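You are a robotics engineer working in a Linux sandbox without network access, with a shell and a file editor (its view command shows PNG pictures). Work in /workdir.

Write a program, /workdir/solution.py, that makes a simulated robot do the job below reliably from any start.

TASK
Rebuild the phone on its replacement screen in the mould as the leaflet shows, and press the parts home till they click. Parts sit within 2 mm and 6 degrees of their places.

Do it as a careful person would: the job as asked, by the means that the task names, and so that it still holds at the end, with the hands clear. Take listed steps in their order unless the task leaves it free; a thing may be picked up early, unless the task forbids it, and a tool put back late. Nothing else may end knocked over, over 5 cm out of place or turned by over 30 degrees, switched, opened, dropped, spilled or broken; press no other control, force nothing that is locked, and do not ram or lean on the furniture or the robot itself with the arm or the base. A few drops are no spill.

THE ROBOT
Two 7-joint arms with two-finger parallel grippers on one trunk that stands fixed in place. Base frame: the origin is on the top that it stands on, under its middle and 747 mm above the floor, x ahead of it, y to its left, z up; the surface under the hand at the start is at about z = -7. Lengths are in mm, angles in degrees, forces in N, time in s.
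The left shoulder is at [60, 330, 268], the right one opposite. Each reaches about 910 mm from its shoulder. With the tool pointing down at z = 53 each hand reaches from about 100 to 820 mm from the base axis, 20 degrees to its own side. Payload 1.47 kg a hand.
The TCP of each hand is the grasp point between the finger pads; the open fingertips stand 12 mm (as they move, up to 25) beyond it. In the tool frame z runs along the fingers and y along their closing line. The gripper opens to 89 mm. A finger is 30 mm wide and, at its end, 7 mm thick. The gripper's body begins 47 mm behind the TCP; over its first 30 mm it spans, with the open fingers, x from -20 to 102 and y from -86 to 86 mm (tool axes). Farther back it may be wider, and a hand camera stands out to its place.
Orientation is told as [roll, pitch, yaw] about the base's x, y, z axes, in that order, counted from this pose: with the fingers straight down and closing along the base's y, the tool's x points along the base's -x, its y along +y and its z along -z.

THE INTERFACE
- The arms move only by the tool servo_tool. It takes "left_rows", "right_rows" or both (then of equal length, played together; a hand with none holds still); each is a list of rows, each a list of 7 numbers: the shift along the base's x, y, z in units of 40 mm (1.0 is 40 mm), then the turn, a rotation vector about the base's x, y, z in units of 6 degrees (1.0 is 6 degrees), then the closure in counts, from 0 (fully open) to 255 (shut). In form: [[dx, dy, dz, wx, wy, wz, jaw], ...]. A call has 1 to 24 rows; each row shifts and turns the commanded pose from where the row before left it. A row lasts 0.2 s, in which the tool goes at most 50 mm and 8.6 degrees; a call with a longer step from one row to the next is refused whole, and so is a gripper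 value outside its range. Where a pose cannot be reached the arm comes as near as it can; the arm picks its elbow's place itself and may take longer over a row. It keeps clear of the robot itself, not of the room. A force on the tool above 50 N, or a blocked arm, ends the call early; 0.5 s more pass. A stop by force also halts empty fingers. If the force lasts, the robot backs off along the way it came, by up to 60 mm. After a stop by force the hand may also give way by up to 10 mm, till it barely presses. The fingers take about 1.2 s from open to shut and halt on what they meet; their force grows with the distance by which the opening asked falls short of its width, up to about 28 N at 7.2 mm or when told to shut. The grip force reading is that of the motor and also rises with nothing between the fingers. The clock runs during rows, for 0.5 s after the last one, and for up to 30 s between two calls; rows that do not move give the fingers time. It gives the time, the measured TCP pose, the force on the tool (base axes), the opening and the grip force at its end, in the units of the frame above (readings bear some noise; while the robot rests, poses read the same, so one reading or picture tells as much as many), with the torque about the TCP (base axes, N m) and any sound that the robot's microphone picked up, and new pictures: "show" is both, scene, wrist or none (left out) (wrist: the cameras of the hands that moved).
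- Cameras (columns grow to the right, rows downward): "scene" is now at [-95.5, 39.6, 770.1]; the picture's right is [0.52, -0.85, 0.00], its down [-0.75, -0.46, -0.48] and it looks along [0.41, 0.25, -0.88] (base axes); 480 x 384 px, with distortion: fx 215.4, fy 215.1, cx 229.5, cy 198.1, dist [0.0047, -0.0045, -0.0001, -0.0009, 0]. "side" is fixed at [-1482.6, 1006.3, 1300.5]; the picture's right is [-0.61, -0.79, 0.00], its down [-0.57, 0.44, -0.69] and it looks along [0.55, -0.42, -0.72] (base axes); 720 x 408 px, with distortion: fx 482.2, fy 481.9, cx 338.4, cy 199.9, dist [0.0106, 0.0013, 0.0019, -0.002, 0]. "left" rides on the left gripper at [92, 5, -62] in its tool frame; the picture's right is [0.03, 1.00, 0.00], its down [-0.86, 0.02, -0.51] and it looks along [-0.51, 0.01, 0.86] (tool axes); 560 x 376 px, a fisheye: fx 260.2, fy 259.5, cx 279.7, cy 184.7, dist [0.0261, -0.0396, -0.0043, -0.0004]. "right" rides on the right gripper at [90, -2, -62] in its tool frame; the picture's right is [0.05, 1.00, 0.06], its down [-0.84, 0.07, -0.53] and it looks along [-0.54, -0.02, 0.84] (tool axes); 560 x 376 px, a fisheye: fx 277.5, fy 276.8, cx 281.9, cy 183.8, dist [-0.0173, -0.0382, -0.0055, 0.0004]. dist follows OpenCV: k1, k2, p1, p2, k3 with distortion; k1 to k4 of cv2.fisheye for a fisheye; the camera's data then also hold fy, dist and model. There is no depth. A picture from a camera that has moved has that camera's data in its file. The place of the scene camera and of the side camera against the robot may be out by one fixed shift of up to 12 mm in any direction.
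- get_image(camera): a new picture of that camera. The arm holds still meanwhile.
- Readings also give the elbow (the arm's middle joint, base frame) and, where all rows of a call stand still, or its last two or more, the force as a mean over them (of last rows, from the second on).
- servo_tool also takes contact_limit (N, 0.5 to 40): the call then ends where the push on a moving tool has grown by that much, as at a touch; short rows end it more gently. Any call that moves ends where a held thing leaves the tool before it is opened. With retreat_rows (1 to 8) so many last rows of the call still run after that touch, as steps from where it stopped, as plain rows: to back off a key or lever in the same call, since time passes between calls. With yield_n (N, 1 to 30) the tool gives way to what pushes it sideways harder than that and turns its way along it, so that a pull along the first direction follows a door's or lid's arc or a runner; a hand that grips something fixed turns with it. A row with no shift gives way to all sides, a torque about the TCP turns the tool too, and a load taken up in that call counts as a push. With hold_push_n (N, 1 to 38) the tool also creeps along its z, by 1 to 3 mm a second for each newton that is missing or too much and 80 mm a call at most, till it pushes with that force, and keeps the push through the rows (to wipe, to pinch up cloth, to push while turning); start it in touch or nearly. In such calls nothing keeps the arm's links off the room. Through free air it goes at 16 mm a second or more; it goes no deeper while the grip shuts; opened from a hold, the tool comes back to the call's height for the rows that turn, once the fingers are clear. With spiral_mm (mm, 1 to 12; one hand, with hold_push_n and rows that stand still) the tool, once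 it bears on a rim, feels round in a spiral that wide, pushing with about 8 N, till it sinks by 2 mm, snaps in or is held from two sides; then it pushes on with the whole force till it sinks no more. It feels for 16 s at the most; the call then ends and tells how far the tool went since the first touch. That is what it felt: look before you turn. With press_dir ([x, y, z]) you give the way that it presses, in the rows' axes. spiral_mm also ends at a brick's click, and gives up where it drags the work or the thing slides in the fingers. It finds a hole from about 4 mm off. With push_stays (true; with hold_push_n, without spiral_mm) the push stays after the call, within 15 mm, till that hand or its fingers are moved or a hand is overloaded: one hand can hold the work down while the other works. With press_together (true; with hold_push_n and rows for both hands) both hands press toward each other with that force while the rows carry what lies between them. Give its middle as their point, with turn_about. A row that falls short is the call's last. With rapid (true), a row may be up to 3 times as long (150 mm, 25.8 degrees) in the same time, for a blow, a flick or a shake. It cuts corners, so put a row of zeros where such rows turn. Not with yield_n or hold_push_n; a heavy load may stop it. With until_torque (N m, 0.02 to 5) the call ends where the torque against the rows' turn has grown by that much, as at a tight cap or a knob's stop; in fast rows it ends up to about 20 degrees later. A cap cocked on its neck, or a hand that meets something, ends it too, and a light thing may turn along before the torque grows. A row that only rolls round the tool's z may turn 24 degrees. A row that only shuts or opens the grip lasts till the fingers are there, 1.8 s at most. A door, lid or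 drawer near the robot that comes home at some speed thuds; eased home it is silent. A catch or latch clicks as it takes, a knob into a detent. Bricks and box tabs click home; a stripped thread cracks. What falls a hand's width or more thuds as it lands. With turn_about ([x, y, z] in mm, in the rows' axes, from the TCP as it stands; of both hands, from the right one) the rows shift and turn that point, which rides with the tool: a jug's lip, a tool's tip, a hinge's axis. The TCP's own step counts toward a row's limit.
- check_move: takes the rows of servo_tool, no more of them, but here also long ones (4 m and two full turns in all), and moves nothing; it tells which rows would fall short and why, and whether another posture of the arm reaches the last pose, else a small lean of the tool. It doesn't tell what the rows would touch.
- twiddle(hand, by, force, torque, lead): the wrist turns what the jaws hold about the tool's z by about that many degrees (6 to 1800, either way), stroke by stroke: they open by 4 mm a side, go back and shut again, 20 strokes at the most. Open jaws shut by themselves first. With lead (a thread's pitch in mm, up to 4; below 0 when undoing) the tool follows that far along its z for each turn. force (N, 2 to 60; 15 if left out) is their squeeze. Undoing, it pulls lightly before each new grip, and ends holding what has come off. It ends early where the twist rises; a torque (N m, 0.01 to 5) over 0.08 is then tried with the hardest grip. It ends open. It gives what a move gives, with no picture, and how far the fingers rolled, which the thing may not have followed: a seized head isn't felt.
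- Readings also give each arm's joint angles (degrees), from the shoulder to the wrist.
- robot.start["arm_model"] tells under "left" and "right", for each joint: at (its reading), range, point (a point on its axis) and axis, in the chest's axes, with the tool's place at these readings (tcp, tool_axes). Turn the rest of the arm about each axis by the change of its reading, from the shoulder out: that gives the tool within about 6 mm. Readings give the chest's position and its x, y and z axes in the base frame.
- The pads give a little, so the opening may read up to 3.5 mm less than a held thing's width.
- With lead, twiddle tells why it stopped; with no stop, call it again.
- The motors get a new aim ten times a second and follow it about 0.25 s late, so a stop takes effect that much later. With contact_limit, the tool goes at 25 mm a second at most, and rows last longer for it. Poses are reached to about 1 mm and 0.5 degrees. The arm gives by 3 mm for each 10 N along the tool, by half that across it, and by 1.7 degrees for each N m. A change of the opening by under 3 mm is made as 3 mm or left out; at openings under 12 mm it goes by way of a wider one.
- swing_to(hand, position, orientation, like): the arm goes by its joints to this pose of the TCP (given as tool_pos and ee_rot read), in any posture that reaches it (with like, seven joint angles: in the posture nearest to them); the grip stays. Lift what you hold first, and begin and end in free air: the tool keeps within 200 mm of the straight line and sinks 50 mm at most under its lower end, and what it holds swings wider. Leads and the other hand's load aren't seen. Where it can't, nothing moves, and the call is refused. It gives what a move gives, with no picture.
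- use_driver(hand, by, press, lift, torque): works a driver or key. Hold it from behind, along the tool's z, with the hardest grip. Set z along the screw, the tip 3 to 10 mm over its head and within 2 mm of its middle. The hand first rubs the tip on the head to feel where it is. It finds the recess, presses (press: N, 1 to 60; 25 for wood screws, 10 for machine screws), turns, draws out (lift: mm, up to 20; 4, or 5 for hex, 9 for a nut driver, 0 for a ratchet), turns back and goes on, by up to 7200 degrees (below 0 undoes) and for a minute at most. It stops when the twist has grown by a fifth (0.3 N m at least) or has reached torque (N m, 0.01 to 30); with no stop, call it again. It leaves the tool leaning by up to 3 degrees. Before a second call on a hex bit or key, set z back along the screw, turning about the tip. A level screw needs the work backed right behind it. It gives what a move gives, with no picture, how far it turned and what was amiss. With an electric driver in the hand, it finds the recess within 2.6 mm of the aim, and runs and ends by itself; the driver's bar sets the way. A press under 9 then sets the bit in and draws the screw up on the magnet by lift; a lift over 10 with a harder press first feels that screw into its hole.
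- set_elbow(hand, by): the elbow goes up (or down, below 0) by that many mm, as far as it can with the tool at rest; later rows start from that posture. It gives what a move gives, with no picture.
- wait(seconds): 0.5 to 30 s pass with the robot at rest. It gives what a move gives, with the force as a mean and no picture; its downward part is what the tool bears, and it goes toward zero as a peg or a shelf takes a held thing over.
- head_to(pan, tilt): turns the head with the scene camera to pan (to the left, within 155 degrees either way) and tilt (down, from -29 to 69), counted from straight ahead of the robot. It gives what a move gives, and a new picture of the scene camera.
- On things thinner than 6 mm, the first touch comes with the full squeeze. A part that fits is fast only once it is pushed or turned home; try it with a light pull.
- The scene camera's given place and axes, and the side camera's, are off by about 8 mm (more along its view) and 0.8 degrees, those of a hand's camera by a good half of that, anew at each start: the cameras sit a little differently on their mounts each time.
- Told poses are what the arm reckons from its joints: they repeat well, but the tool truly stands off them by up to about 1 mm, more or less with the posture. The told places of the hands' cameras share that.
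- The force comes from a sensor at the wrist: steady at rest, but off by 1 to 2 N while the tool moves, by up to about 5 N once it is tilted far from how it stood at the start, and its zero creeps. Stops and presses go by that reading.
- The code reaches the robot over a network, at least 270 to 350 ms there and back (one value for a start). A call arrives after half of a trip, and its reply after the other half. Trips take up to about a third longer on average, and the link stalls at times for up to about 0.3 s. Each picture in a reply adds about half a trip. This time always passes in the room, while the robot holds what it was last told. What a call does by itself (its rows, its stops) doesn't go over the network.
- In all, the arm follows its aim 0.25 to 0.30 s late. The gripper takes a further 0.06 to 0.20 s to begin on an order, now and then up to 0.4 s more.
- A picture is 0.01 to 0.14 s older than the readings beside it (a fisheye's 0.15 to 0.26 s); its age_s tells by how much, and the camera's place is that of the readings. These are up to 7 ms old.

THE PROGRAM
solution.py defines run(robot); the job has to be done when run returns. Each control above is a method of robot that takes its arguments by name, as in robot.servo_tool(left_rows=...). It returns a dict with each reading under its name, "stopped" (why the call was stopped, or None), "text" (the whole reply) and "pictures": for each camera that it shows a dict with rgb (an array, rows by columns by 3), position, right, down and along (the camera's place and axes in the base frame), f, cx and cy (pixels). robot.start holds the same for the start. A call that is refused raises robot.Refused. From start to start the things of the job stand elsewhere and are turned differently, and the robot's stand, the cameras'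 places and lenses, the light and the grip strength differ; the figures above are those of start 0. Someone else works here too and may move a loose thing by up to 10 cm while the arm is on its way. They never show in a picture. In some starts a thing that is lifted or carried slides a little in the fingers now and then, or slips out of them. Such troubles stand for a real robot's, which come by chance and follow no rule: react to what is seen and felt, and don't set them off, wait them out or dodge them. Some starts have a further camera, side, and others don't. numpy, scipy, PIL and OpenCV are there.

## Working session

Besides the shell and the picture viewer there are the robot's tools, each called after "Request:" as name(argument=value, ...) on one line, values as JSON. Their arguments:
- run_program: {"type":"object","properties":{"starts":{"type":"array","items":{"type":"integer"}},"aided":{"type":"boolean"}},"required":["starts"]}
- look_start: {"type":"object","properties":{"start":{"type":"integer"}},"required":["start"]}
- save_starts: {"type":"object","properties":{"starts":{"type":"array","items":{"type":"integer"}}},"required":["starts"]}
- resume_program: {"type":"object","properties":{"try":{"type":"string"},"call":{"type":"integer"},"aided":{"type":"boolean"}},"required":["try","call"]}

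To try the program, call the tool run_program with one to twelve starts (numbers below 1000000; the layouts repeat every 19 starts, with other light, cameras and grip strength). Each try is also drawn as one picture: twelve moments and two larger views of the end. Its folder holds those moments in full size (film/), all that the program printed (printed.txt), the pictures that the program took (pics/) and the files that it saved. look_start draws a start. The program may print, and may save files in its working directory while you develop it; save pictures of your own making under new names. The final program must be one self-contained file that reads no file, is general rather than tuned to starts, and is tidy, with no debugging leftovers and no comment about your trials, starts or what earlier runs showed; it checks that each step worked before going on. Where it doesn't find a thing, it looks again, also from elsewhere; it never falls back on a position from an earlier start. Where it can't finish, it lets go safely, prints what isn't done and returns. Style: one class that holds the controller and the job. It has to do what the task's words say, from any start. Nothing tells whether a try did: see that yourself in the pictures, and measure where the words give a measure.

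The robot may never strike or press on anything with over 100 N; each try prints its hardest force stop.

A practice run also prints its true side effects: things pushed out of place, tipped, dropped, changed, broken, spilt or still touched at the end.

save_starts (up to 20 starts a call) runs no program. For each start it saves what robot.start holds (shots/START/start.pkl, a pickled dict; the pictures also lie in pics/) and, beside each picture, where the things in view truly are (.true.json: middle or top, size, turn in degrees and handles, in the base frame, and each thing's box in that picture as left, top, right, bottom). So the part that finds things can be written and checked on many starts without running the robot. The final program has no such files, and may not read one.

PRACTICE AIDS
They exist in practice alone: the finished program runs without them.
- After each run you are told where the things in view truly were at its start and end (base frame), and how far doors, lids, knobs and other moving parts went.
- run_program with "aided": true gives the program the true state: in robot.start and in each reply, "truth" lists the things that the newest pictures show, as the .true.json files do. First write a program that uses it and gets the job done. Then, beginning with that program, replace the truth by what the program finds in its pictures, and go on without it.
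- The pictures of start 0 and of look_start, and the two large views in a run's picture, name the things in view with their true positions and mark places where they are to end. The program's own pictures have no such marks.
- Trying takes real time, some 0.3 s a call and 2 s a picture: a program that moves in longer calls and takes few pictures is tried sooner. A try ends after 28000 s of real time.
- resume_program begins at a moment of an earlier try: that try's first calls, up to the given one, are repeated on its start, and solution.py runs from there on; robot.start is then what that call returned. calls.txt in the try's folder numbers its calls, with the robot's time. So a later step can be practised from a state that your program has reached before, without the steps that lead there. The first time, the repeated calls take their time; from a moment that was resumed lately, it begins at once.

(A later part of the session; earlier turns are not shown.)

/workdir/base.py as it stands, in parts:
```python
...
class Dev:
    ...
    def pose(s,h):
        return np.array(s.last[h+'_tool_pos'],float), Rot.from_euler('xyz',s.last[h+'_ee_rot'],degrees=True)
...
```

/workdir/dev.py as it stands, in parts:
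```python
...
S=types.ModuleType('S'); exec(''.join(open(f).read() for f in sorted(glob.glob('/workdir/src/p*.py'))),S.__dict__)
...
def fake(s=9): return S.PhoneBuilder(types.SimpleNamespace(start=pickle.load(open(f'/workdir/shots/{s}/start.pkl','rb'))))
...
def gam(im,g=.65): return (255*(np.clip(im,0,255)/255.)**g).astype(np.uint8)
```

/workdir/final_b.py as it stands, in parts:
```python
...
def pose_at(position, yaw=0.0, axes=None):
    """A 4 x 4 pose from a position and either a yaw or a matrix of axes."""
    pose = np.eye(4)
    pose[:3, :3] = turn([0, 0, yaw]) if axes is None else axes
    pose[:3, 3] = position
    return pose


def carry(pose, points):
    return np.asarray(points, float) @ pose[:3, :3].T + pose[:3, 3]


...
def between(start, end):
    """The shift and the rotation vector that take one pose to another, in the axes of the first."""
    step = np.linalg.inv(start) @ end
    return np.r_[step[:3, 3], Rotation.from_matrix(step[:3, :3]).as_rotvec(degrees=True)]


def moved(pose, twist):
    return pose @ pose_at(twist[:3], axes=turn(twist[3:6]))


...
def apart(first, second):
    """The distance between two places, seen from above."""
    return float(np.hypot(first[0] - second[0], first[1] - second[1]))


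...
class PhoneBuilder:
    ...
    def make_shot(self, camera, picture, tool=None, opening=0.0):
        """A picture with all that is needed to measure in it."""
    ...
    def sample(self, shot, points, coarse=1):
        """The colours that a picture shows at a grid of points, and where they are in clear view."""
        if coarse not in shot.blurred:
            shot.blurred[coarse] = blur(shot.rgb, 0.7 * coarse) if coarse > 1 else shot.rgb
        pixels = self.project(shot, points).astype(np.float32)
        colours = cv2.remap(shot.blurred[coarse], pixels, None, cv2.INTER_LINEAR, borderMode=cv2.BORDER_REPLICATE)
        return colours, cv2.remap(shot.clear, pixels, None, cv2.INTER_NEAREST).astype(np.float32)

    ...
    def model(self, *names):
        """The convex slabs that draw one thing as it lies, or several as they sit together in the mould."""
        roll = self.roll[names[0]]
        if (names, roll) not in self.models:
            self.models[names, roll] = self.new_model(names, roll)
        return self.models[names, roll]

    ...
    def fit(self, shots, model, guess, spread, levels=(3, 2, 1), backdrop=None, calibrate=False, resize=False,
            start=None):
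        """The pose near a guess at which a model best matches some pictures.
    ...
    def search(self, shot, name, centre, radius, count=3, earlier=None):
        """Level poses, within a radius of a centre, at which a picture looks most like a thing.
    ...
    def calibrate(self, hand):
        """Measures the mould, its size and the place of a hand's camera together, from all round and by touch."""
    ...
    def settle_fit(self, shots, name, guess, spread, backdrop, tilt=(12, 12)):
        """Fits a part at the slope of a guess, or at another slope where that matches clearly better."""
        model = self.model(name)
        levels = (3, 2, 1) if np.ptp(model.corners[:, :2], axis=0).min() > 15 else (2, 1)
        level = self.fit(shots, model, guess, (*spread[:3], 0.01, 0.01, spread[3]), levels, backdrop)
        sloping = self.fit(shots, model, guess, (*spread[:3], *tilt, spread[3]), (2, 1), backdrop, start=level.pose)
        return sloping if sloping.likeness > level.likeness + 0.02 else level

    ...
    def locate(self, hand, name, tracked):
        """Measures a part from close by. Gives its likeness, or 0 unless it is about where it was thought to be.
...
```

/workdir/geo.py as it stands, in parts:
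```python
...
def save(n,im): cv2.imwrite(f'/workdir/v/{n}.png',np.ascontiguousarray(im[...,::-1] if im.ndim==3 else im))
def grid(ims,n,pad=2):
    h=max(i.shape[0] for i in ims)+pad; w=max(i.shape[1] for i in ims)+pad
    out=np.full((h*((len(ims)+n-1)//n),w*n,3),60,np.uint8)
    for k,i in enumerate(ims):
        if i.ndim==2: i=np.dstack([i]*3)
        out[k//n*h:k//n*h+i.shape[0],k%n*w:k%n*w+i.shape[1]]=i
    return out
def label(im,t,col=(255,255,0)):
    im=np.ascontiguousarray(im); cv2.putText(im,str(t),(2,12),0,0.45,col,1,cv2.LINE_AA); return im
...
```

Request:
run_program(starts=[1010,1011,1012,1013,1014,1015,1016,1017,1019,1021,1022,1023], aided=false)

```text
start 1010: the program ran to its end; ended at 1386 s after 536 calls; force stops 0; side effects: none; picture: runs/078_start1010/film.png
truly, at the start (base frame, mm): replacement screen middle [144.0, -64.0, 12.0], turned 135.0 degrees; small earpiece middle [428.0, 350.0, 13.0], turned -137.0 degrees; coin motor middle [439.0, 237.0, 13.0], turned 48.0 degrees; middle frame middle [81.0, -135.0, 13.0], turned 140.0 degrees; green main board middle [503.0, 304.0, 13.0], turned -148.0 degrees; square camera middle [388.0, 313.0, 14.0], turned 47.0 degrees; blue socket board middle [517.0, 433.0, 13.0], turned 41.0 degrees; black loudspeaker middle [471.0, 389.0, 13.0], turned 65.0 degrees; flat battery middle [571.0, 358.0, 14.0], turned 21.0 degrees; steel shield middle [470.0, 269.0, 13.0], turned -161.0 degrees; blue rear cover middle [213.0, 10.0, 10.0], turned 140.0 degrees; leaflet middle [582.0, 71.0, 122.0], turned -137.0 degrees; component rest middle [483.0, 340.0, 4.0], turned -137.0 degrees; shell rest middle [147.0, -60.0, 4.0], turned -133.0 degrees; battery carton middle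 [808.0, 289.0, 91.0], turned -180.0 degrees
truly, at the end (base frame, mm): replacement screen middle [295.0, 175.0, 20.0], turned -130.0 degrees; coin motor middle [310.0, 225.0, 25.0], turned -24.0 degrees; middle frame middle [295.0, 175.0, 23.0], turned -130.0 degrees; green main board middle [268.0, 144.0, 24.0], turned -130.0 degrees; blue socket board middle [331.0, 208.0, 24.0], turned -130.0 degrees; black loudspeaker middle [331.0, 208.0, 27.0], turned -133.0 degrees; flat battery middle [299.0, 180.0, 25.0], turned -131.0 degrees; steel shield middle [272.0, 149.0, 26.0], turned -131.0 degrees; blue rear cover middle [295.0, 175.0, 28.0], turned -130.0 degrees

start 1011: the program ran to its end; ended at 1567 s after 575 calls; force stops 0; side effects: none; picture: runs/078_start1011/film.png
truly, at the start (base frame, mm): replacement screen middle [232.0, 170.0, 10.0], turned -33.0 degrees; small earpiece middle [253.0, -349.0, 11.0], turned -68.0 degrees; coin motor middle [357.0, -380.0, 12.0], turned -81.0 degrees; middle frame middle [281.0, 247.0, 11.0], turned 148.0 degrees; green main board middle [321.0, -297.0, 11.0], turned -79.0 degrees; square camera middle [275.0, -398.0, 12.0], turned -78.0 degrees; blue socket board middle [226.0, -289.0, 11.0], turned -89.0 degrees; black loudspeaker middle [209.0, -240.0, 11.0], turned 90.0 degrees; flat battery middle [286.0, -211.0, 12.0], turned -72.0 degrees; steel shield middle [334.0, -332.0, 11.0], turned -68.0 degrees; blue rear cover middle [325.0, 328.0, 8.0], turned 157.0 degrees; leaflet middle [560.0, 37.0, 124.0], turned -87.0 degrees; shell rest middle [278.0, 246.0, 2.0], turned -121.0 degrees; battery carton middle [550.0, 370.0, 95.0], turned -87.0 degrees; component rest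 middle [280.0, -303.0, 3.0], turned -68.0 degrees; battery carton middle [550.0, 380.0, 55.0], turned -93.0 degrees
truly, at the end (base frame, mm): replacement screen middle [251.0, -29.0, 18.0], turned -84.0 degrees; small earpiece middle [257.0, -81.0, 22.0], turned -84.0 degrees; coin motor middle [226.0, 16.0, 22.0], turned -22.0 degrees; middle frame middle [251.0, -29.0, 21.0], turned -84.0 degrees; green main board middle [256.0, -69.0, 22.0], turned -83.0 degrees; square camera middle [273.0, -78.0, 23.0], turned 97.0 degrees; blue socket board middle [252.0, 19.0, 22.0], turned -84.0 degrees; black loudspeaker middle [252.0, 19.0, 25.0], turned -82.0 degrees; flat battery middle [250.0, -22.0, 23.0], turned -84.0 degrees; steel shield middle [255.0, -63.0, 24.0], turned -83.0 degrees; blue rear cover middle [325.0, 328.0, 8.0], turned 157.0 degrees; battery carton middle [550.0, 370.0, 95.0], turned -87.0 degrees
Stopped: the cover was not found. Not done: cover.

start 1012: the program ran to its end; ended at 1559 s after 587 calls; force stops 0; side effects: none; picture: runs/078_start1012/film.png
truly, at the start (base frame, mm): replacement screen middle [309.0, 432.0, 8.0], turned -177.0 degrees; middle frame middle [318.0, 529.0, 9.0], turned 6.0 degrees; green main board middle [261.0, -50.0, 8.0], turned -112.0 degrees; blue socket board middle [214.0, 83.0, 8.0], turned 59.0 degrees; black loudspeaker middle [187.0, 23.0, 9.0], turned -116.0 degrees; flat battery middle [298.0, 45.0, 9.0], turned 58.0 degrees; steel shield middle [243.0, -102.0, 8.0], turned -84.0 degrees; blue rear cover middle [315.0, 612.0, 6.0], turned -178.0 degrees; shell rest middle [315.0, 526.0, 0.0], turned -94.0 degrees; leaflet middle [623.0, 277.0, 116.0], turned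 -93.0 degrees; battery carton middle [659.0, 673.0, 86.0], turned -59.0 degrees; component rest middle [220.0, -26.0, 0.0], turned -112.0 degrees; battery carton middle [655.0, 681.0, 49.0], turned -65.0 degrees
truly, at the end (base frame, mm): replacement screen middle [325.0, 266.0, 15.0], turned -93.0 degrees; middle frame middle [325.0, 266.0, 18.0], turned -93.0 degrees; green main board middle [323.0, 226.0, 19.0], turned -94.0 degrees; blue socket board middle [334.0, 312.0, 19.0], turned -91.0 degrees; black loudspeaker middle [334.0, 312.0, 21.0], turned -96.0 degrees; flat battery middle [326.0, 273.0, 20.0], turned -93.0 degrees; steel shield middle [323.0, 232.0, 21.0], turned -94.0 degrees; blue rear cover middle [325.0, 266.0, 22.0], turned -94.0 degrees

start 1013: the program ran to its end; ended at 1899 s after 684 calls; force stops 1, the hardest at 50 N; side effects: none; picture: runs/078_start1013/film.png
truly, at the start (base frame, mm): replacement screen middle [251.0, -127.0, 13.0], turned -159.0 degrees; small earpiece middle [196.0, 537.0, 15.0], turned -95.0 degrees; coin motor middle [282.0, 452.0, 15.0], turned 105.0 degrees; middle frame middle [235.0, -38.0, 14.0], turned 19.0 degrees; green main board middle [293.0, 555.0, 14.0], turned -87.0 degrees; square camera middle [194.0, 476.0, 16.0], turned -90.0 degrees; blue socket board middle [206.0, 670.0, 14.0], turned 69.0 degrees; black loudspeaker middle [204.0, 608.0, 15.0], turned -92.0 degrees; flat battery middle [300.0, 651.0, 15.0], turned 75.0 degrees; steel shield middle [288.0, 509.0, 14.0], turned 90.0 degrees; blue rear cover middle [226.0, 55.0, 11.0], turned 13.0 degrees; leaflet middle [583.0, 167.0, 124.0], turned -101.0 degrees; shell rest middle [239.0, -37.0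, 5.0], turned -85.0 degrees; component rest middle [246.0, 569.0, 6.0], turned -95.0 degrees
truly, at the end (base frame, mm): replacement screen middle [290.0, 266.0, 21.0], turned -95.0 degrees; small earpiece middle [285.0, 213.0, 25.0], turned 85.0 degrees; middle frame middle [290.0, 266.0, 24.0], turned -95.0 degrees; green main board middle [286.0, 225.0, 25.0], turned -94.0 degrees; square camera middle [302.0, 213.0, 26.0], turned 84.0 degrees; blue socket board middle [300.0, 313.0, 25.0], turned -96.0 degrees; black loudspeaker middle [300.0, 313.0, 28.0], turned -96.0 degrees; flat battery middle [291.0, 273.0, 26.0], turned -95.0 degrees; steel shield middle [287.0, 231.0, 27.0], turned -95.0 degrees; blue rear cover middle [290.0, 266.0, 28.0], turned -95.0 degrees
Trying again: the cover did not get to the mould.
Trying again: something is in the way of the cover.
Trying again: something is in the way of the cover.

start 1014: the program ran to its end; ended at 2172 s after 797 calls; force stops 0; side effects: none; picture: runs/078_start1014/film.png
truly, at the start (base frame, mm): replacement screen middle [253.0, 370.0, 12.0], turned 125.0 degrees; small earpiece middle [184.0, -139.0, 12.0], turned 99.0 degrees; coin motor middle [175.0, -200.0, 12.0], turned 56.0 degrees; middle frame middle [311.0, 461.0, 13.0], turned 118.0 degrees; green main board middle [275.0, -127.0, 12.0], turned -110.0 degrees; square camera middle [262.0, -221.0, 13.0], turned -98.0 degrees; blue socket board middle [194.0, -79.0, 11.0], turned -102.0 degrees; black loudspeaker middle [201.0, -11.0, 12.0], turned 88.0 degrees; flat battery middle [293.0, -32.0, 13.0], turned -101.0 degrees; steel shield middle [271.0, -167.0, 11.0], turned 97.0 degrees; blue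 rear cover middle [365.0, 539.0, 10.0], turned -31.0 degrees; leaflet middle [563.0, 182.0, 132.0], turned -110.0 degrees; shell rest middle [312.0, 457.0, 3.0], turned -125.0 degrees; component rest middle [233.0, -111.0, 3.0], turned -98.0 degrees; battery carton middle [666.0, 498.0, 95.0], turned -117.0 degrees
truly, at the end (base frame, mm): replacement screen middle [305.0, 160.0, 17.0], turned -96.0 degrees; middle frame middle [305.0, 160.0, 20.0], turned -96.0 degrees; green main board middle [301.0, 121.0, 21.0], turned -96.0 degrees; blue socket board middle [316.0, 205.0, 21.0], turned -99.0 degrees; black loudspeaker middle [316.0, 205.0, 24.0], turned -97.0 degrees; flat battery middle [306.0, 167.0, 22.0], turned -96.0 degrees; steel shield middle [302.0, 127.0, 23.0], turned -97.0 degrees; blue rear cover middle [305.0, 160.0, 24.0], turned -96.0 degrees
Trying again: the fingers missed the screen.
Trying again: the frame did not get to the mould.
Trying again: the earpiece did not get to the mould.
Trying again: the battery did not get to the mould.

start 1015: the program ran to its end; ended at 1568 s after 554 calls; force stops 0; side effects: none; picture: runs/078_start1015/film.png
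truly, at the start (base frame, mm): replacement screen middle [223.0, 601.0, 16.0], turned -1.0 degrees; small earpiece middle [144.0, 4.0, 16.0], turned 74.0 degrees; coin motor middle [144.0, -55.0, 16.0], turned 76.0 degrees; middle frame middle [220.0, 517.0, 17.0], turned -23.0 degrees; green main board middle [236.0, 28.0, 15.0], turned -103.0 degrees; square camera middle [239.0, -63.0, 17.0], turned -77.0 degrees; blue socket board middle [143.0, 126.0, 15.0], turned -74.0 degrees; black loudspeaker middle [144.0, 62.0, 16.0], turned 81.0 degrees; flat battery middle [241.0, 113.0, 16.0], turned 114.0 degrees; steel shield middle [239.0, -16.0, 15.0], turned 100.0 degrees; blue rear cover middle [231.0, 686.0, 14.0], turned 179.0 degrees; leaflet middle [464.0, 172.0, 142.0], turned -100.0 degrees; component rest middle [190.0, 37.0, 7.0], turned -89.0 degrees; shell rest middle [227.0, 603.0, 7.0], turned -93.0 degrees
truly, at the end (base frame, mm): replacement screen middle [197.0, 283.0, 21.0], turned -92.0 degrees; middle frame middle [197.0, 283.0, 24.0], turned -92.0 degrees; green main board middle [196.0, 244.0, 25.0], turned -91.0 degrees; blue socket board middle [204.0, 328.0, 25.0], turned -93.0 degrees; flat battery middle [197.0, 289.0, 26.0], turned -92.0 degrees; steel shield middle [196.0, 250.0, 27.0], turned -92.0 degrees; blue rear cover middle [197.0, 283.0, 28.0], turned -91.0 degrees; leaflet middle [464.0, 172.0, 142.0], turned -100.0 degrees

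start 1016: the program ran to its end; ended at 1635 s after 645 calls; force stops 0; side effects: none; picture: runs/078_start1016/film.png
truly, at the start (base frame, mm): replacement screen middle [357.0, 187.0, 11.0], turned 38.0 degrees; small earpiece middle [220.0, -326.0, 12.0], turned -82.0 degrees; coin motor middle [217.0, -382.0, 12.0], turned -84.0 degrees; middle frame middle [310.0, 268.0, 12.0], turned -134.0 degrees; green main board middle [313.0, -304.0, 11.0], turned -95.0 degrees; square camera middle [304.0, -399.0, 13.0], turned -93.0 degrees; blue socket board middle [222.0, -269.0, 11.0], turned 85.0 degrees; black loudspeaker middle [228.0, -203.0, 12.0], turned -89.0 degrees; flat battery middle [319.0, -217.0, 12.0], turned 86.0 degrees; steel shield middle [309.0, -351.0, 11.0], turned -94.0 degrees; blue rear cover middle [248.0, 343.0, 9.0], turned 34.0 degrees; leaflet middle [544.0, -41.0, 128.0], turned -90.0 degrees; component rest middle [266.0, -295.0, 3.0], turned -93.0 degrees; shell rest middle [305.0, 267.0, 3.0], turned -55.0 degrees; battery carton middle [593.0, 417.0, 91.0], turned -140.0 degrees; battery carton middle [600.0, 423.0, 53.0], turned -146.0 degrees
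truly, at the end (base frame, mm): replacement screen middle [289.0, -5.0, 18.0], turned -88.0 degrees; middle frame middle [289.0, -5.0, 21.0], turned -88.0 degrees; green main board middle [291.0, -45.0, 22.0], turned -86.0 degrees; blue socket board middle [293.0, 41.0, 22.0], turned -82.0 degrees; black loudspeaker middle [293.0, 42.0, 24.0], turned -91.0 degrees; flat battery middle [289.0, 2.0, 23.0], turned -88.0 degrees; blue rear cover middle [289.0, -5.0, 25.0], turned -88.0 degrees

start 1017: the program ran to its end; ended at 1433 s after 547 calls; force stops 0; side effects: none; picture: runs/078_start1017/film.png
truly, at the start (base frame, mm): replacement screen middle [220.0, 240.0, 14.0], turned -22.0 degrees; small earpiece middle [192.0, -340.0, 15.0], turned -108.0 degrees; coin motor middle [255.0, -438.0, 15.0], turned 72.0 degrees; middle frame middle [211.0, 145.0, 15.0], turned -11.0 degrees; green main board middle [289.0, -331.0, 14.0], turned 94.0 degrees; square camera middle [173.0, -400.0, 16.0], turned -102.0 degrees; blue socket board middle [214.0, -276.0, 14.0], turned -104.0 degrees; black loudspeaker middle [232.0, -215.0, 14.0], turned 63.0 degrees; flat battery middle [314.0, -249.0, 15.0], turned 62.0 degrees; steel shield middle [270.0, -391.0, 14.0], turned 71.0 degrees; blue rear cover middle [226.0, 329.0, 12.0], turned 176.0 degrees; leaflet middle [506.0, -44.0, 139.0], turned -90.0 degrees; battery carton middle [587.0, 363.0, 93.0], turned -82.0 degrees
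truly, at the end (base frame, mm): replacement screen middle [279.0, -50.0, 20.0], turned -90.0 degrees; middle frame middle [279.0, -50.0, 23.0], turned -90.0 degrees; green main board middle [280.0, -90.0, 23.0], turned -90.0 degrees; blue socket board middle [285.0, -4.0, 23.0], turned -89.0 degrees; black loudspeaker middle [285.0, -4.0, 26.0], turned -90.0 degrees; flat battery middle [279.0, -44.0, 24.0], turned -90.0 degrees; steel shield middle [280.0, -84.0, 26.0], turned -90.0 degrees; blue rear cover middle [279.0, -50.0, 27.0], turned -89.0 degrees

start 1019: the program ran to its end; ended at 1481 s after 556 calls; force stops 0; side effects: none; picture: runs/078_start1019/film.png
truly, at the start (base frame, mm): replacement screen middle [222.0, 268.0, 10.0], turned -164.0 degrees; small earpiece middle [203.0, -302.0, 11.0], turned 72.0 degrees; coin motor middle [272.0, -401.0, 11.0], turned 65.0 degrees; middle frame middle [221.0, 176.0, 10.0], turned -4.0 degrees; green main board middle [300.0, -304.0, 10.0], turned -104.0 degrees; square camera middle [183.0, -359.0, 12.0], turned 91.0 degrees; blue socket board middle [242.0, -182.0, 10.0], turned -110.0 degrees; black loudspeaker middle [221.0, -238.0, 11.0], turned 62.0 degrees; flat battery middle [322.0, -219.0, 11.0], turned 95.0 degrees; steel shield middle [280.0, -348.0, 10.0], turned -117.0 degrees; blue rear cover middle [219.0, 371.0, 7.0], turned 6.0 degrees; leaflet middle [572.0, -26.0, 117.0], turned -94.0 degrees; component rest middle [257.0, -283.0, 2.0], turned -107.0 degrees; shell rest middle [223.0, 272.0, 1.0], turned -88.0 degrees
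truly, at the end (base frame, mm): replacement screen middle [264.0, 39.0, 17.0], turned -88.0 degrees; middle frame middle [264.0, 39.0, 20.0], turned -88.0 degrees; green main board middle [265.0, -2.0, 21.0], turned -88.0 degrees; black loudspeaker middle [268.0, 87.0, 23.0], turned -93.0 degrees; flat battery middle [263.0, 46.0, 22.0], turned -88.0 degrees; steel shield middle [265.0, 4.0, 23.0], turned -88.0 degrees; blue rear cover middle [264.0, 39.0, 24.0], turned -88.0 degrees

start 1021: the program ran to its end; ended at 2138 s after 583 calls; force stops 0; side effects: none; picture: runs/078_start1021/film.png
truly, at the start (base frame, mm): replacement screen middle [343.0, 178.0, 10.0], turned 26.0 degrees; small earpiece middle [238.0, -388.0, 9.0], turned -103.0 degrees; coin motor middle [237.0, -453.0, 9.0], turned 105.0 degrees; middle frame middle [281.0, 247.0, 11.0], turned 36.0 degrees; green main board middle [334.0, -359.0, 9.0], turned -68.0 degrees; square camera middle [328.0, -469.0, 10.0], turned 101.0 degrees; blue socket board middle [242.0, -248.0, 9.0], turned 101.0 degrees; black loudspeaker middle [241.0, -321.0, 9.0], turned -80.0 degrees; flat battery middle [337.0, -262.0, 10.0], turned 102.0 degrees; steel shield middle [328.0, -412.0, 9.0], turned 67.0 degrees; blue rear cover middle [229.0, 319.0, 8.0], turned 35.0 degrees; leaflet middle [522.0, -125.0, 119.0], turned -84.0 degrees; shell rest middle [283.0, 250.0, 1.0], turned -49.0 degrees
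truly, at the end (base frame, mm): replacement screen middle [315.0, -65.0, 16.0], turned -85.0 degrees; small earpiece middle [319.0, -116.0, 20.0], turned -84.0 degrees; middle frame middle [315.0, -65.0, 19.0], turned -85.0 degrees; green main board middle [318.0, -104.0, 20.0], turned -86.0 degrees; square camera middle [335.0, -113.0, 21.0], turned -88.0 degrees; blue socket board middle [368.0, -77.0, 1.0], turned 5.0 degrees; black loudspeaker middle [241.0, -321.0, 9.0], turned -80.0 degrees; flat battery middle [337.0, -262.0, 10.0], turned 102.0 degrees; steel shield middle [327.0, -412.0, 9.0], turned 67.0 degrees; blue rear cover middle [229.0, 319.0, 8.0], turned 35.0 degrees
Trying again: something is in the way of the socket board.
Trying again: the socket board is no longer seen where it was.
Trying again: something is in the way of the socket board.
Trying again: the fingers missed the socket board.
Trying again: the fingers missed the socket board.
Stopped: the socket board was not found. Not done: socket board, motor, loudspeaker, battery, shield, cover.

start 1022: the program ran to its end; ended at 1483 s after 565 calls; force stops 0; side effects: none; picture: runs/078_start1022/film.png
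truly, at the start (base frame, mm): replacement screen middle [290.0, 285.0, 14.0], turned 16.0 degrees; small earpiece middle [244.0, -319.0, 13.0], turned -108.0 degrees; coin motor middle [219.0, -379.0, 13.0], turned -127.0 degrees; middle frame middle [286.0, 202.0, 14.0], turned 21.0 degrees; green main board middle [331.0, -328.0, 12.0], turned -131.0 degrees; square camera middle [293.0, -426.0, 14.0], turned 64.0 degrees; blue socket board middle [269.0, -256.0, 12.0], turned 51.0 degrees; black loudspeaker middle [297.0, -186.0, 13.0], turned -119.0 degrees; flat battery middle [372.0, -234.0, 13.0], turned 68.0 degrees; steel shield middle [312.0, -369.0, 12.0], turned -109.0 degrees; blue rear cover middle [293.0, 380.0, 12.0], turned -1.0 degrees; leaflet middle [595.0, 0.0, 132.0], turned -82.0 degrees; component rest middle [297.0, -301.0, 4.0], turned -113.0 degrees; shell rest middle [290.0, 289.0, 5.0], turned -90.0 degrees
truly, at the end (base frame, mm): replacement screen middle [315.0, 6.0, 19.0], turned -90.0 degrees; middle frame middle [315.0, 6.0, 22.0], turned -91.0 degrees; green main board middle [314.0, -34.0, 23.0], turned -90.0 degrees; blue socket board middle [321.0, 52.0, 23.0], turned -91.0 degrees; black loudspeaker middle [321.0, 52.0, 25.0], turned -89.0 degrees; flat battery middle [315.0, 12.0, 24.0], turned -91.0 degrees; steel shield middle [314.0, -28.0, 25.0], turned -91.0 degrees; blue rear cover middle [315.0, 6.0, 26.0], turned -91.0 degrees

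start 1023: the program ran to its end; ended at 1493 s after 565 calls; force stops 0; side effects: none; picture: runs/078_start1023/film.png
truly, at the start (base frame, mm): replacement screen middle [332.0, 250.0, 12.0], turned 169.0 degrees; small earpiece middle [211.0, -315.0, 12.0], turned -87.0 degrees; coin motor middle [215.0, -379.0, 12.0], turned 98.0 degrees; middle frame middle [358.0, 334.0, 13.0], turned -28.0 degrees; green main board middle [298.0, -279.0, 11.0], turned -77.0 degrees; square camera middle [306.0, -386.0, 12.0], turned -66.0 degrees; blue socket board middle [205.0, -174.0, 11.0], turned 110.0 degrees; black loudspeaker middle [211.0, -250.0, 11.0], turned 80.0 degrees; flat battery middle [295.0, -180.0, 12.0], turned -64.0 degrees; steel shield middle [299.0, -337.0, 11.0], turned 88.0 degrees; blue rear cover middle [391.0, 419.0, 10.0], turned 169.0 degrees; leaflet middle [562.0, -62.0, 135.0], turned -97.0 degrees; shell rest middle [360.0, 332.0, 3.0], turned -109.0 degrees; component rest middle [253.0, -276.0, 3.0], turned -87.0 degrees; battery carton middle [636.0, 476.0, 92.0], turned -97.0 degrees; battery carton middle [638.0, 485.0, 53.0], turned -103.0 degrees
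truly, at the end (base frame, mm): replacement screen middle [300.0, 21.0, 18.0], turned -87.0 degrees; middle frame middle [300.0, 21.0, 21.0], turned -88.0 degrees; green main board middle [302.0, -19.0, 22.0], turned -86.0 degrees; blue socket board middle [304.0, 68.0, 22.0], turned -87.0 degrees; black loudspeaker middle [304.0, 68.0, 24.0], turned -88.0 degrees; flat battery middle [299.0, 28.0, 23.0], turned -88.0 degrees; steel shield middle [301.0, -13.0, 24.0], turned -87.0 degrees; blue rear cover middle [300.0, 21.0, 25.0], turned -88.0 degrees
```

```bash
cd /workdir
ls runs/078_start1011/pics | grep -c png; ls runs/078_start1011/pics | tail -4; cat runs/078_start1011/pics/$(ls runs/078_start1011/pics | grep json | tail -1) | cut -c1-600; cat chk.py
```

```text
161
631_right.json
631_right.png
632_right.json
632_right.png
{"position": [443.8, -506.9, 239.3], "right": [-0.5236, -0.8519, 0.0001], "down": [-0.6908, 0.4246, 0.5852], "along": [-0.4986, 0.3064, -0.8109], "f": 265.2, "cx": 284.3, "cy": 184.8, "fy": 264.5, "dist": [0.0529, -0.0499, -0.0025, 0.0004], "model": "fisheye", "age_s": 0.205}
# chk.py RUN start:x,y,z,yaw ...  (true frame pose at the end) -> phone just before the cover, and hidden parts' offsets
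from dev import *
run=sys.argv[1]; tiles=[]; B=fake(9)
for a in sys.argv[2:]:
    s,v=a.split(':'); x,y,z,yaw=map(float,v.split(',')); M=S.pose_at((x,y,z-3.8),yaw); got=[]
    for f in sorted(glob.glob(f'runs/{run}_start{s}/pics/*.png'),key=lambda f:-int(f.split('/')[-1].split('_')[0]))[:60]:
        L=json.load(open(f[:-4]+'.json')); h=f.split('_')[-1][:-4]
        if h not in S.HANDS or S.apart(L['position'],(x,y))>140 or L['position'][2]-z>135: continue
        L['rgb']=cv2.imread(f)[...,::-1].copy(); B.working=h; B.scales[h]=1.0; shot=B.make_shot(h,L)
        built=B.model('mould',*S.ORDER[:-1])
        ms=[B.fit([shot],built,S.moved(M,(dx,dy,0,0,0,0)),(8,8,8,1,1,3),(6,3,2)) for dx,dy in ((0,0),(5,0),(-5,0),(0,5),(0,-5))]
        m=max(ms,key=lambda m:m.likeness); m=B.fit([shot],built,m.pose,(3,3,3,1,1,1),(2,1))
        bat=B.compare(shot,B.model('battery'),m.pose@S.pose_at(S.SEATS['battery']),2).likeness
        if m.likeness>0.55 and bat>0.6: got.append((shot,m,f))
        if len(got)==4: break
    out=[]
    for n in S.POCKETED+('socket board',)*0:
        r=[]
        for shot,m,f in got:
            seat=m.pose@S.pose_at(S.SEATS[n]); k=B.fit([shot],B.model(n),seat,(2,2,.01,.01,.01,6),(2,1),(B.model('mould',*[o for o in S.ORDER[:-1] if o!=n]),m.pose)); r.append((k.likeness,S.between(seat,k.pose)))
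        l,o=max(r,key=lambda r:r[0]); out.append('%s %.1fmm %.0fdeg (%.2f)'%(n[:4],np.hypot(*o[:2]),abs(o[5])*(n!='motor'),l))
    print(s,' '.join(out))
    X,Y=np.meshgrid(np.arange(-66,66,.36),np.arange(33,-33,-.36)); halves=[]
    for side,(shot,m,f) in ((0,got[0]),(1,got[-1])):
        im=B.sample(shot,S.carry(m.pose,np.dstack([X,Y,0*X+6])))[0]; halves.append(np.array_split(im,2,1)[side])
    im=gam(np.hstack(halves)); cv2.putText(im,s,(150,30),0,.6,(255,255,0),2); tiles.append(im)
tiles+=[0*tiles[0]]*(-len(tiles)%3)
cv2.imwrite('v/a.png',np.vstack([np.hstack(tiles[k:k+3]) for k in range(0,len(tiles),3)])[...,::-1])
```

View /workdir/runs/078_start1011/film.png

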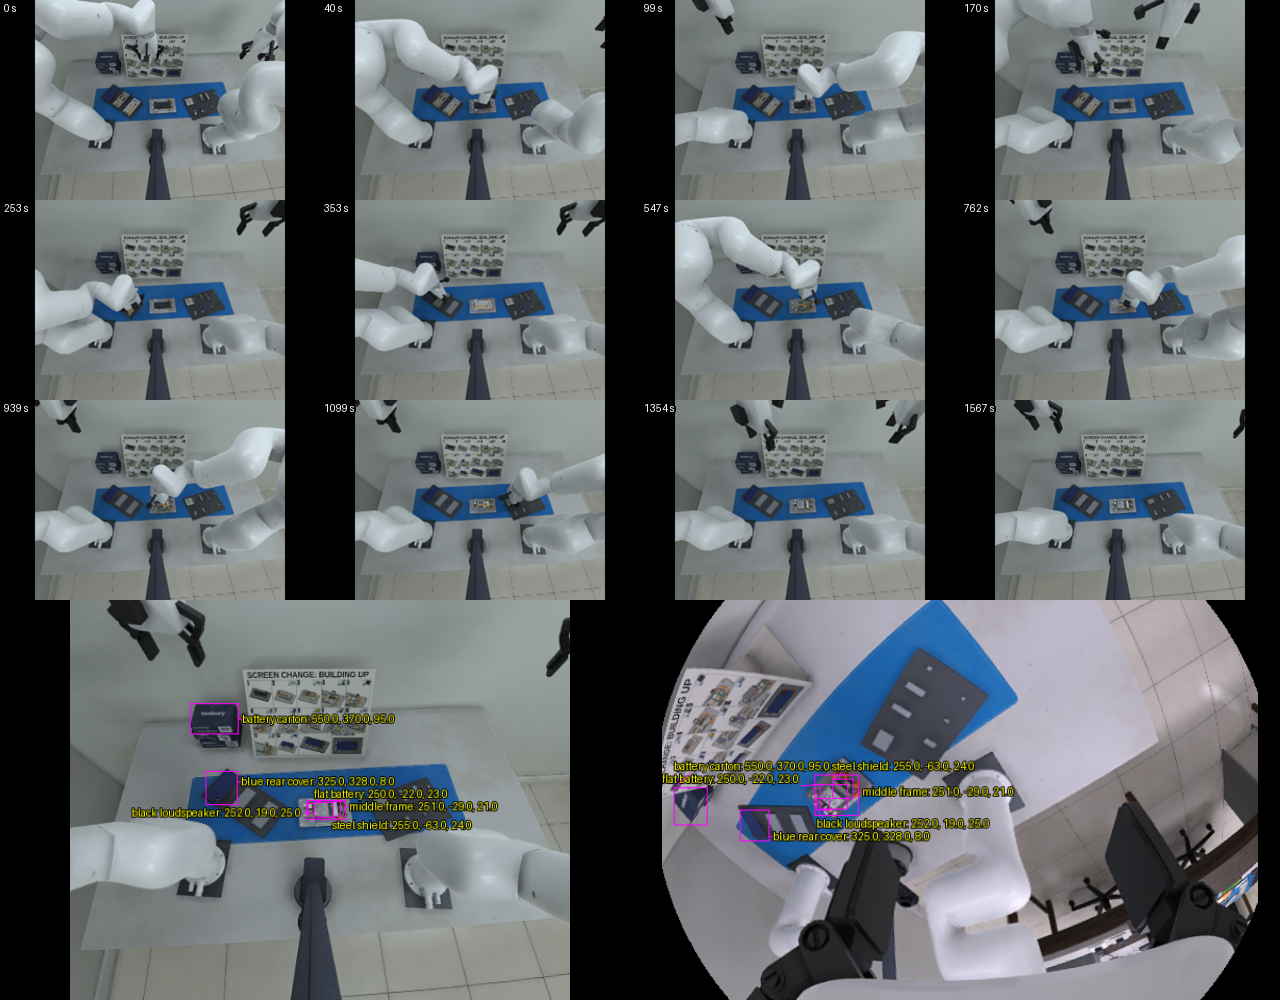

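```bash
cd /workdir && cat > u97.py <<'E'
from dev import *
def pics(run):
    out=[]
    for f in sorted(glob.glob(f'runs/{run}/pics/*.png'),key=lambda f:int(f.split('/')[-1].split('_')[0])):
        h=f.split('_')[-1][:-4]
        if h in S.HANDS: L=json.load(open(f[:-4]+'.json')); out.append((int(f.split('/')[-1].split('_')[0]),h,L,f))
    return out
def load(B,p):
    n,h,L,f=p; L=dict(L,rgb=cv2.imread(f)[...,::-1].copy()); B.working=h; return B.make_shot(h,L)
def balance(B,P,h,M):
    gs=[]; B.gain[h]=np.ones(3,np.float32)
    for p in [p for p in P if p[1]==h and p[0]>0][:6]:
        s=load(B,p); m=max((B.fit([s],B.model('mould'),S.moved(M,(dx,dy,0,0,0,0)),(8,8,8,1,1,3),(6,3,2)) for dx,dy in ((0,0),(5,0),(-5,0))),key=lambda m:m.likeness)
        if m.likeness>.55: gs.append(m.gain)
    B.gain[h]=np.float32(np.median(gs,axis=0)); return B.gain[h]
if __name__=='__main__':
    B=fake(9); P=pics('078_start1011'); C=np.array([325,328,8.]); print(balance(B,P,'left',S.pose_at((251,-29,17.2),-84)))
    ims=[]
    for p in P:
        if S.apart(p[2]['position'],C)<200 and p[2]['position'][2]<300:
            s=load(B,p); pk=B.search(s,'cover',C+(0,0,2),100,2); m=B.fit([s],B.model('cover'),S.pose_at(C,157),(8,8,8,.01,.01,5),(6,3,2))
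            print(p[0],p[1],np.round(p[2]['position']),[(round(k.score,2),round(S.apart(k.pose[:3,3],C))) for k in pk],round(m.likeness,2),round(m.matches[0].off_colour,2),m.matches[0].tint.round(2))
            X,Y=np.meshgrid(np.arange(-90,90,1.),np.arange(60,-60,-1.)); ims.append(label(gam(B.sample(s,S.carry(S.pose_at(C,157),np.dstack([X,Y,0*X+3])))[0]),str(p[0])))
    save('a',grid(ims,5))
E
python3 u97.py; grep -n '"cover"' -A6 src/p1_models.py | tail -8
```

```text
[0.95 1.04 1.11]
56 left [373. 346. 240.] [(0.64, 12), (0.35, 54)] 0.8 0.0 [-0.    0.05 -0.04]
78 left [356. 226. 239.] [(0.67, 14), (0.37, 42)] 0.79 0.0 [ 0.02 -0.07  0.18]
115:    "cover": [
116:        ("cover", -60, 60, -28.5, 28.5, 0, 4.1, 7.5),
117-        ("black", 42.5, 55.8, 1.8, 23.5, 4.1, 4.4, 5),
118-        ("steel", 45.7, 54.1, 12.8, 21.2, 4.4, 4.4, 4.2),
119-        ("navy", 47.2, 52.6, 14.3, 19.7, 4.4, 4.4, 2.7),
120-        ("white", 47.2, 51.4, 4.5, 8.7, 4.4, 4.4, 2.1),
121-    ],
122-}Traceback (most recent call last):
  File "/workdir/u97.py", line 22, in <module>
    print(p[0],p[1],np.round(p[2]['position']),[(round(k.score,2),round(S.apart(k.pose[:3,3],C))) for k in pk],round(m.likeness,2),round(m.matches[0].off_colour,2),m.matches[0].tint.round(2))
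                                                                                                                                                                    ^^^^^^^^^^^^^^^^^
AttributeError: 'types.SimpleNamespace' object has no attribute 'tint'
```

View /workdir/v/a.png

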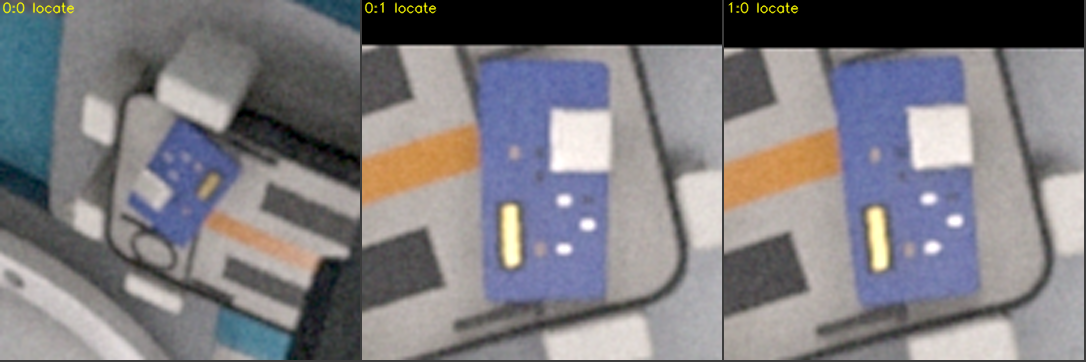

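```bash
cd /workdir && sed -i "s/            print(p\[0\],p\[1\],np.round/            if m.visible<.3: continue\n&/" u97.py && python3 u97.py; python3 - <<'E'
from u97 import *
for p in pics('078_start1011')[-32:]: print(p[0],p[1][0],np.round(p[2]['position']).astype(int).tolist(),end='; ')
E
```

```text
[0.95 1.04 1.11]
56 left [373. 346. 240.] [(0.64, 12), (0.35, 54)] 0.8 0.0 [-0.    0.05 -0.04]
78 left [356. 226. 239.] [(0.67, 14), (0.37, 42)] 0.79 0.0 [ 0.02 -0.07  0.18]
128 left [354. 181. 240.] [(0.4, 11), (0.37, 41)] 0.87 0.0 [ 0.03 -0.04  0.08]
129 left [313. 297. 125.] [(0.35, 12)] 0.83 0.0 [-0.04  0.09 -0.21]
131 left [269. 188. 124.] [(0.48, 12), (0.39, 44)] 0.54 0.0 [-0.01  0.07 -0.22]
134 left [360. 196. 108.] [(0.5, 20), (0.42, 38)] 0.32 0.0 [-0.05  0.05 -0.19]
551 left [373. 238. 240.] [(0.49, 18), (0.43, 30)] 0.83 0.0 [ 0.02 -0.06  0.15]
553 left [354. 383. 125.] [(0.48, 14), (0.35, 34)] 0.61 0.0 [-0.04  0.12 -0.27]
555 left [348. 265. 125.] [(0.54, 25), (0.41, 29)] 0.88 0.0 [ 0.02 -0.06  0.19]
557 left [348. 266. 125.] [(0.54, 22), (0.41, 34)] 0.86 0.0 [ 0.02 -0.07  0.2 ]
559 left [353. 383. 125.] [(0.48, 14), (0.35, 34)] 0.6 0.0 [-0.04  0.12 -0.28]
560 left [372. 346. 240.] [(0.63, 12), (0.37, 40)] 0.8 0.0 [ 0.    0.05 -0.03]
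574 left [356. 468. 240.] [(0.53, 12), (0.36, 44)] 0.61 0.0 [-0.04  0.2  -0.38]
577 left [379. 248. 239.] [(0.68, 14), (0.39, 34)] 0.85 0.0 [ 0.02 -0.07  0.19]
597 left [295. 274. 124.] [(0.53, 17), (0.39, 37)] 0.85 0.0 [-0.   -0.03  0.14]
599 left [299. 389. 124.] [(0.49, 5), (0.36, 42)] 0.77 0.0 [-0.06  0.15 -0.34]
600 left [373. 346. 239.] [(0.64, 12), (0.37, 36)] 0.81 0.0 [-0.    0.04 -0.02]
613 left [356. 467. 240.] [(0.54, 14), (0.36, 44)] 0.57 0.0 [-0.03  0.19 -0.33]
617 left [378. 249. 240.] [(0.68, 14), (0.39, 34)] 0.86 0.0 [ 0.02 -0.07  0.17]
575 l [277, 103, 240]; 577 l [379, 248, 239]; 578 l [181, 12, 240]; 579 l [372, 56, 240]; 583 r [190, 50, 239]; 586 r [367, 51, 240]; 587 r [251, -95, 239]; 588 r [404, -122, 239]; 590 r [362, -343, 239]; 591 r [435, -316, 240]; 592 r [276, -550, 239]; 593 r [444, -507, 239]; 597 l [295, 274, 124]; 599 l [299, 389, 124]; 600 l [373, 346, 239]; 602 l [302, 96, 241]; 606 r [356, -186, 238]; 607 r [380, -419, 238]; 611 l [238, 589, 240]; 613 l [356, 467, 240]; 615 l [276, 103, 239]; 617 l [378, 249, 240]; 618 l [181, 12, 240]; 619 l [371, 58, 240]; 623 r [190, 50, 239]; 626 r [367, 51, 239]; 627 r [251, -95, 240]; 628 r [405, -122, 239]; 629 r [362, -342, 239]; 630 r [436, -315, 239]; 631 r [275, -551, 240]; 632 r [444, -507, 239]; 
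```

View /workdir/v/a.png

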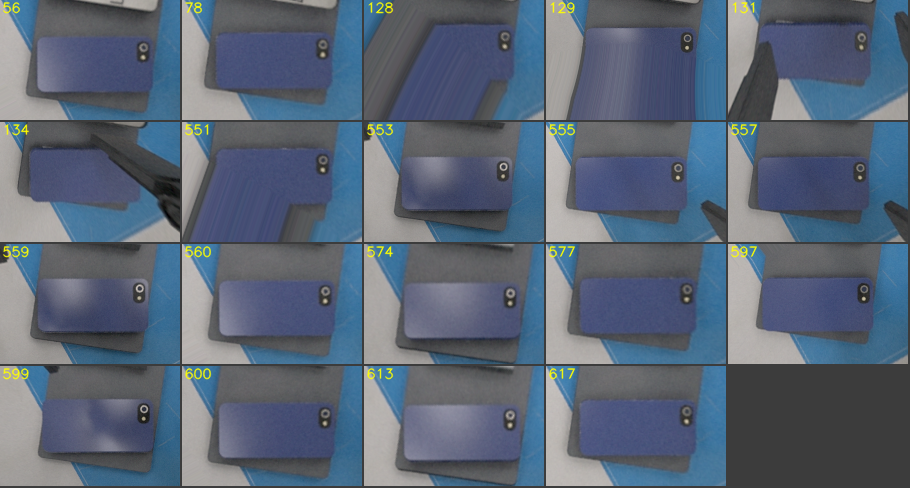

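```bash
cd /workdir && cat > u98.py <<'E'
from u97 import *
import io,contextlib
def calibrated(run,h,M):
    B=fake(9); P=pics(run); B.reading=dict(B.robot.start); B.record=lambda *a,**k:None
    first=[p for p in P if p[1]==h and p[0]>0][:6]; B.mould={k:M.copy() for k in S.HANDS}; B.working=h
    def shot(p,opening=88.8):
        n,h,L,f=p; L=dict(L,rgb=cv2.imread(f)[...,::-1].copy()); a=np.array(L['along']); r=np.array(L['right']); yaw=np.degrees(np.arctan2(a[1],a[0]))
        tool=S.pose_at(L['position'],yaw)@S.pose_at((91,0,-62)); return B.make_shot(h,L,tool,opening)
    it=iter(first); B.view=lambda *a: shot(next(it)); B.make_room=B.jaws=lambda *a:None; B.pad_height=lambda h:M[2,3]
    B.calibrate(h); return B,{p[0]:p for p in P},shot
if __name__=='__main__':
    B,P,shot=calibrated('078_start1011','left',S.pose_at((251,-29,17.2),-84)); T=S.pose_at((325,328,8),157)
    for n in (56,78,577):
        s=shot(P[n])
        for k in B.search(s,'cover',np.array([325,328,10.]),100,2):
            m=B.settle_fit([s],'cover',k.pose,(4,4,4,12),None); print(n,round(k.score,2),S.between(T,k.pose).round(),round(m.credit,2),S.between(T,m.pose).round())
    g=B.search(shot(P[78]),'cover',np.array([325,328,10.]),100,2)[0].pose
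    for pair in ((553,555),(597,599)):
        B.places={'cover':g}; B.two_views=lambda *a:[shot(P[n]) for n in pair]; B.locate('left','cover',True)
        for m in B.matches: print('    ',round(m.credit,2),S.between(T,m.pose).round())
E
python3 u98.py
```

```text
0.94 0.9 0.92 0.92 0.92 0.92 [251.39 -29.05  17.2 ] -83.59 [  3.93   1.52 -10.84  -0.    -0.1   -0.09] 1.016 0.83
56 0.65 [ -14.   -3.    2.   -0.   -0. -180.] 0.43 [ -16.   -1.   -1.   -0.   -0. -179.]
56 0.34 [  0. -55.   2.   0.   0. 121.] 0.2 [  2. -51.   0.   0.  -0. 120.]
78 0.7 [ -17.    3.    2.   -0.   -0. -180.] 0.37 [-17.   1.   1.  -0.  -0. 180.]
78 0.34 [ -2. -46.   2.   0.   0. 121.] 0.2 [  0. -44.  -0.   0.  -0. 120.]
577 0.7 [ -17.   -0.    2.   -0.   -0. -180.] 0.38 [ -17.    0.    0.    0.    0. -180.]
577 0.39 [32. 13.  2.  0.  0. 83.] 0.34 [32. 17. -0.  0.  0. 83.]
 locate cover left  {0: np.float64(0.31)} 4 off guess [ 1.1  3.1 -4.5 -0.   0.  -0.3] z -11.73
     0.31 [ -18.   -0.   -2.    0.    0. -180.]
     0.29 [-19.  -1.  -2.   0.  -0.   0.]
     0.31 [ -18.   -1.   -3.    0.    0. -180.]
     0.31 [ -18.   -0.   -3.    0.    0. -180.]
 locate cover left  {0: np.float64(0.46)} 4 off guess [ 1.1  2.9 -4.3 -0.  -0.  -0.4] z -11.52
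     0.45 [ -18.   -0.   -2.   -0.    0. -180.]
     0.36 [-18.  -0.  -2.   0.   0.   0.]
     0.46 [ -18.   -0.   -2.   -0.    0. -180.]
     0.46 [ -18.   -0.   -2.   -0.    0. -180.]
```

```bash
cd /workdir && cat > u99.py <<'E'
from u98 import *
B,P,shot=calibrated('078_start1011','left',S.pose_at((251,-29,17.2),-84)); T=S.pose_at((325,328,7),157); M=B.model('cover')
for ns in ((553,555),(597,599),(78,),(56,)):
    sh=[shot(P[n]) for n in ns]
    for lv,sp in (((3,2,1),4),((6,3,2),4),((8,5,3,2),12),((12,6,3,2),12)):
        print(ns,lv,sp,[(dx,round(B.fit(sh,M,S.moved(T,(dx,0,2,0,0,0)),(sp,sp,4,.01,.01,15),lv).credit,2).item()) for dx in (-25,-17,-10,-5,5,10,17,25)])
E
python3 u99.py
```

```text
0.94 0.9 0.92 0.92 0.92 0.92 [251.39 -29.05  17.2 ] -83.59 [  3.93   1.52 -10.84  -0.    -0.1   -0.09] 1.016 0.83
(553, 555) (3, 2, 1) 4 [(-25, 0.28), (-17, 0.29), (-10, 0.18), (-5, 0.77), (5, 0.76), (10, -0.03), (17, -0.01), (25, 0.12)]
(553, 555) (6, 3, 2) 4 [(-25, 0.26), (-17, 0.27), (-10, 0.75), (-5, 0.76), (5, 0.75), (10, 0.02), (17, -0.02), (25, 0.12)]
(553, 555) (8, 5, 3, 2) 12 [(-25, 0.25), (-17, 0.29), (-10, 0.76), (-5, 0.76), (5, 0.75), (10, 0.75), (17, -0.02), (25, 0.09)]
(553, 555) (12, 6, 3, 2) 12 [(-25, 0.27), (-17, 0.75), (-10, 0.76), (-5, 0.76), (5, 0.75), (10, 0.75), (17, -0.03), (25, 0.07)]
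(597, 599) (3, 2, 1) 4 [(-25, 0.32), (-17, 0.33), (-10, 0.22), (-5, 0.82), (5, 0.82), (10, 0.22), (17, 0.05), (25, 0.07)]
(597, 599) (6, 3, 2) 4 [(-25, 0.27), (-17, 0.28), (-10, 0.22), (-5, 0.8), (5, 0.79), (10, 0.79), (17, 0.08), (25, 0.06)]
(597, 599) (8, 5, 3, 2) 12 [(-25, 0.27), (-17, 0.27), (-10, 0.81), (-5, 0.81), (5, 0.79), (10, 0.8), (17, 0.12), (25, 0.06)]
(597, 599) (12, 6, 3, 2) 12 [(-25, 0.27), (-17, 0.29), (-10, 0.81), (-5, 0.79), (5, 0.81), (10, 0.8), (17, 0.8), (25, 0.02)]
(78,) (3, 2, 1) 4 [(-25, 0.26), (-17, 0.27), (-10, 0.77), (-5, 0.78), (5, 0.81), (10, 0.81), (17, -0.2), (25, -0.14)]
(78,) (6, 3, 2) 4 [(-25, 0.25), (-17, 0.26), (-10, 0.77), (-5, 0.78), (5, 0.8), (10, 0.81), (17, -0.21), (25, -0.12)]
(78,) (8, 5, 3, 2) 12 [(-25, -0.05), (-17, 0.21), (-10, 0.79), (-5, 0.79), (5, 0.8), (10, 0.8), (17, 0.8), (25, -0.19)]
(78,) (12, 6, 3, 2) 12 [(-25, -0.06), (-17, 0.21), (-10, 0.79), (-5, 0.79), (5, 0.8), (10, 0.8), (17, 0.8), (25, -0.18)]
(56,) (3, 2, 1) 4 [(-25, 0.28), (-17, 0.37), (-10, 0.78), (-5, 0.79), (5, 0.8), (10, 0.8), (17, -0.13), (25, -0.1)]
(56,) (6, 3, 2) 4 [(-25, 0.28), (-17, 0.36), (-10, 0.78), (-5, 0.79), (5, 0.8), (10, 0.8), (17, -0.13), (25, -0.09)]
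(56,) (8, 5, 3, 2) 12 [(-25, 0.28), (-17, 0.79), (-10, 0.79), (-5, 0.8), (5, 0.8), (10, 0.8), (17, 0.8), (25, -0.12)]
(56,) (12, 6, 3, 2) 12 [(-25, 0.28), (-17, 0.79), (-10, 0.79), (-5, 0.8), (5, 0.8), (10, 0.8), (17, 0.8), (25, -0.12)]
```

```bash
cd /workdir && cat > u100.py <<'E'
# u100.py RUN x,y,z,yaw from to [cx cy half] : rectified views of the mould in an unaided run
from u97 import *
B=fake(9); x,y,z,yaw=map(float,sys.argv[2].split(',')); M=S.pose_at((x,y,z-3.8),yaw); ims=[]; a,b=map(int,sys.argv[3:5]); cx,cy,hf=map(float,sys.argv[5:8]) if len(sys.argv)>5 else (0,0,100)
for p in pics(sys.argv[1]):
    if a<=p[0]<=b and S.apart(p[2]['position'],S.carry(M,(cx,cy,0)))<170:
        s=load(B,p); X,Y=np.meshgrid(np.linspace(-hf,hf,200)+cx,np.linspace(.75*hf,-.75*hf,150)+cy); im,c=B.sample(s,S.carry(M,np.dstack([X,Y,0*X+3]))); ims.append(label(gam(im*c[...,None]),f'{p[0]}{p[1][0]}'))
print(len(ims)); save('a',grid(ims[:30],6))
E
python3 u100.py 078_start1021 315,-65,19,-85 305 480
```

```text
38
```

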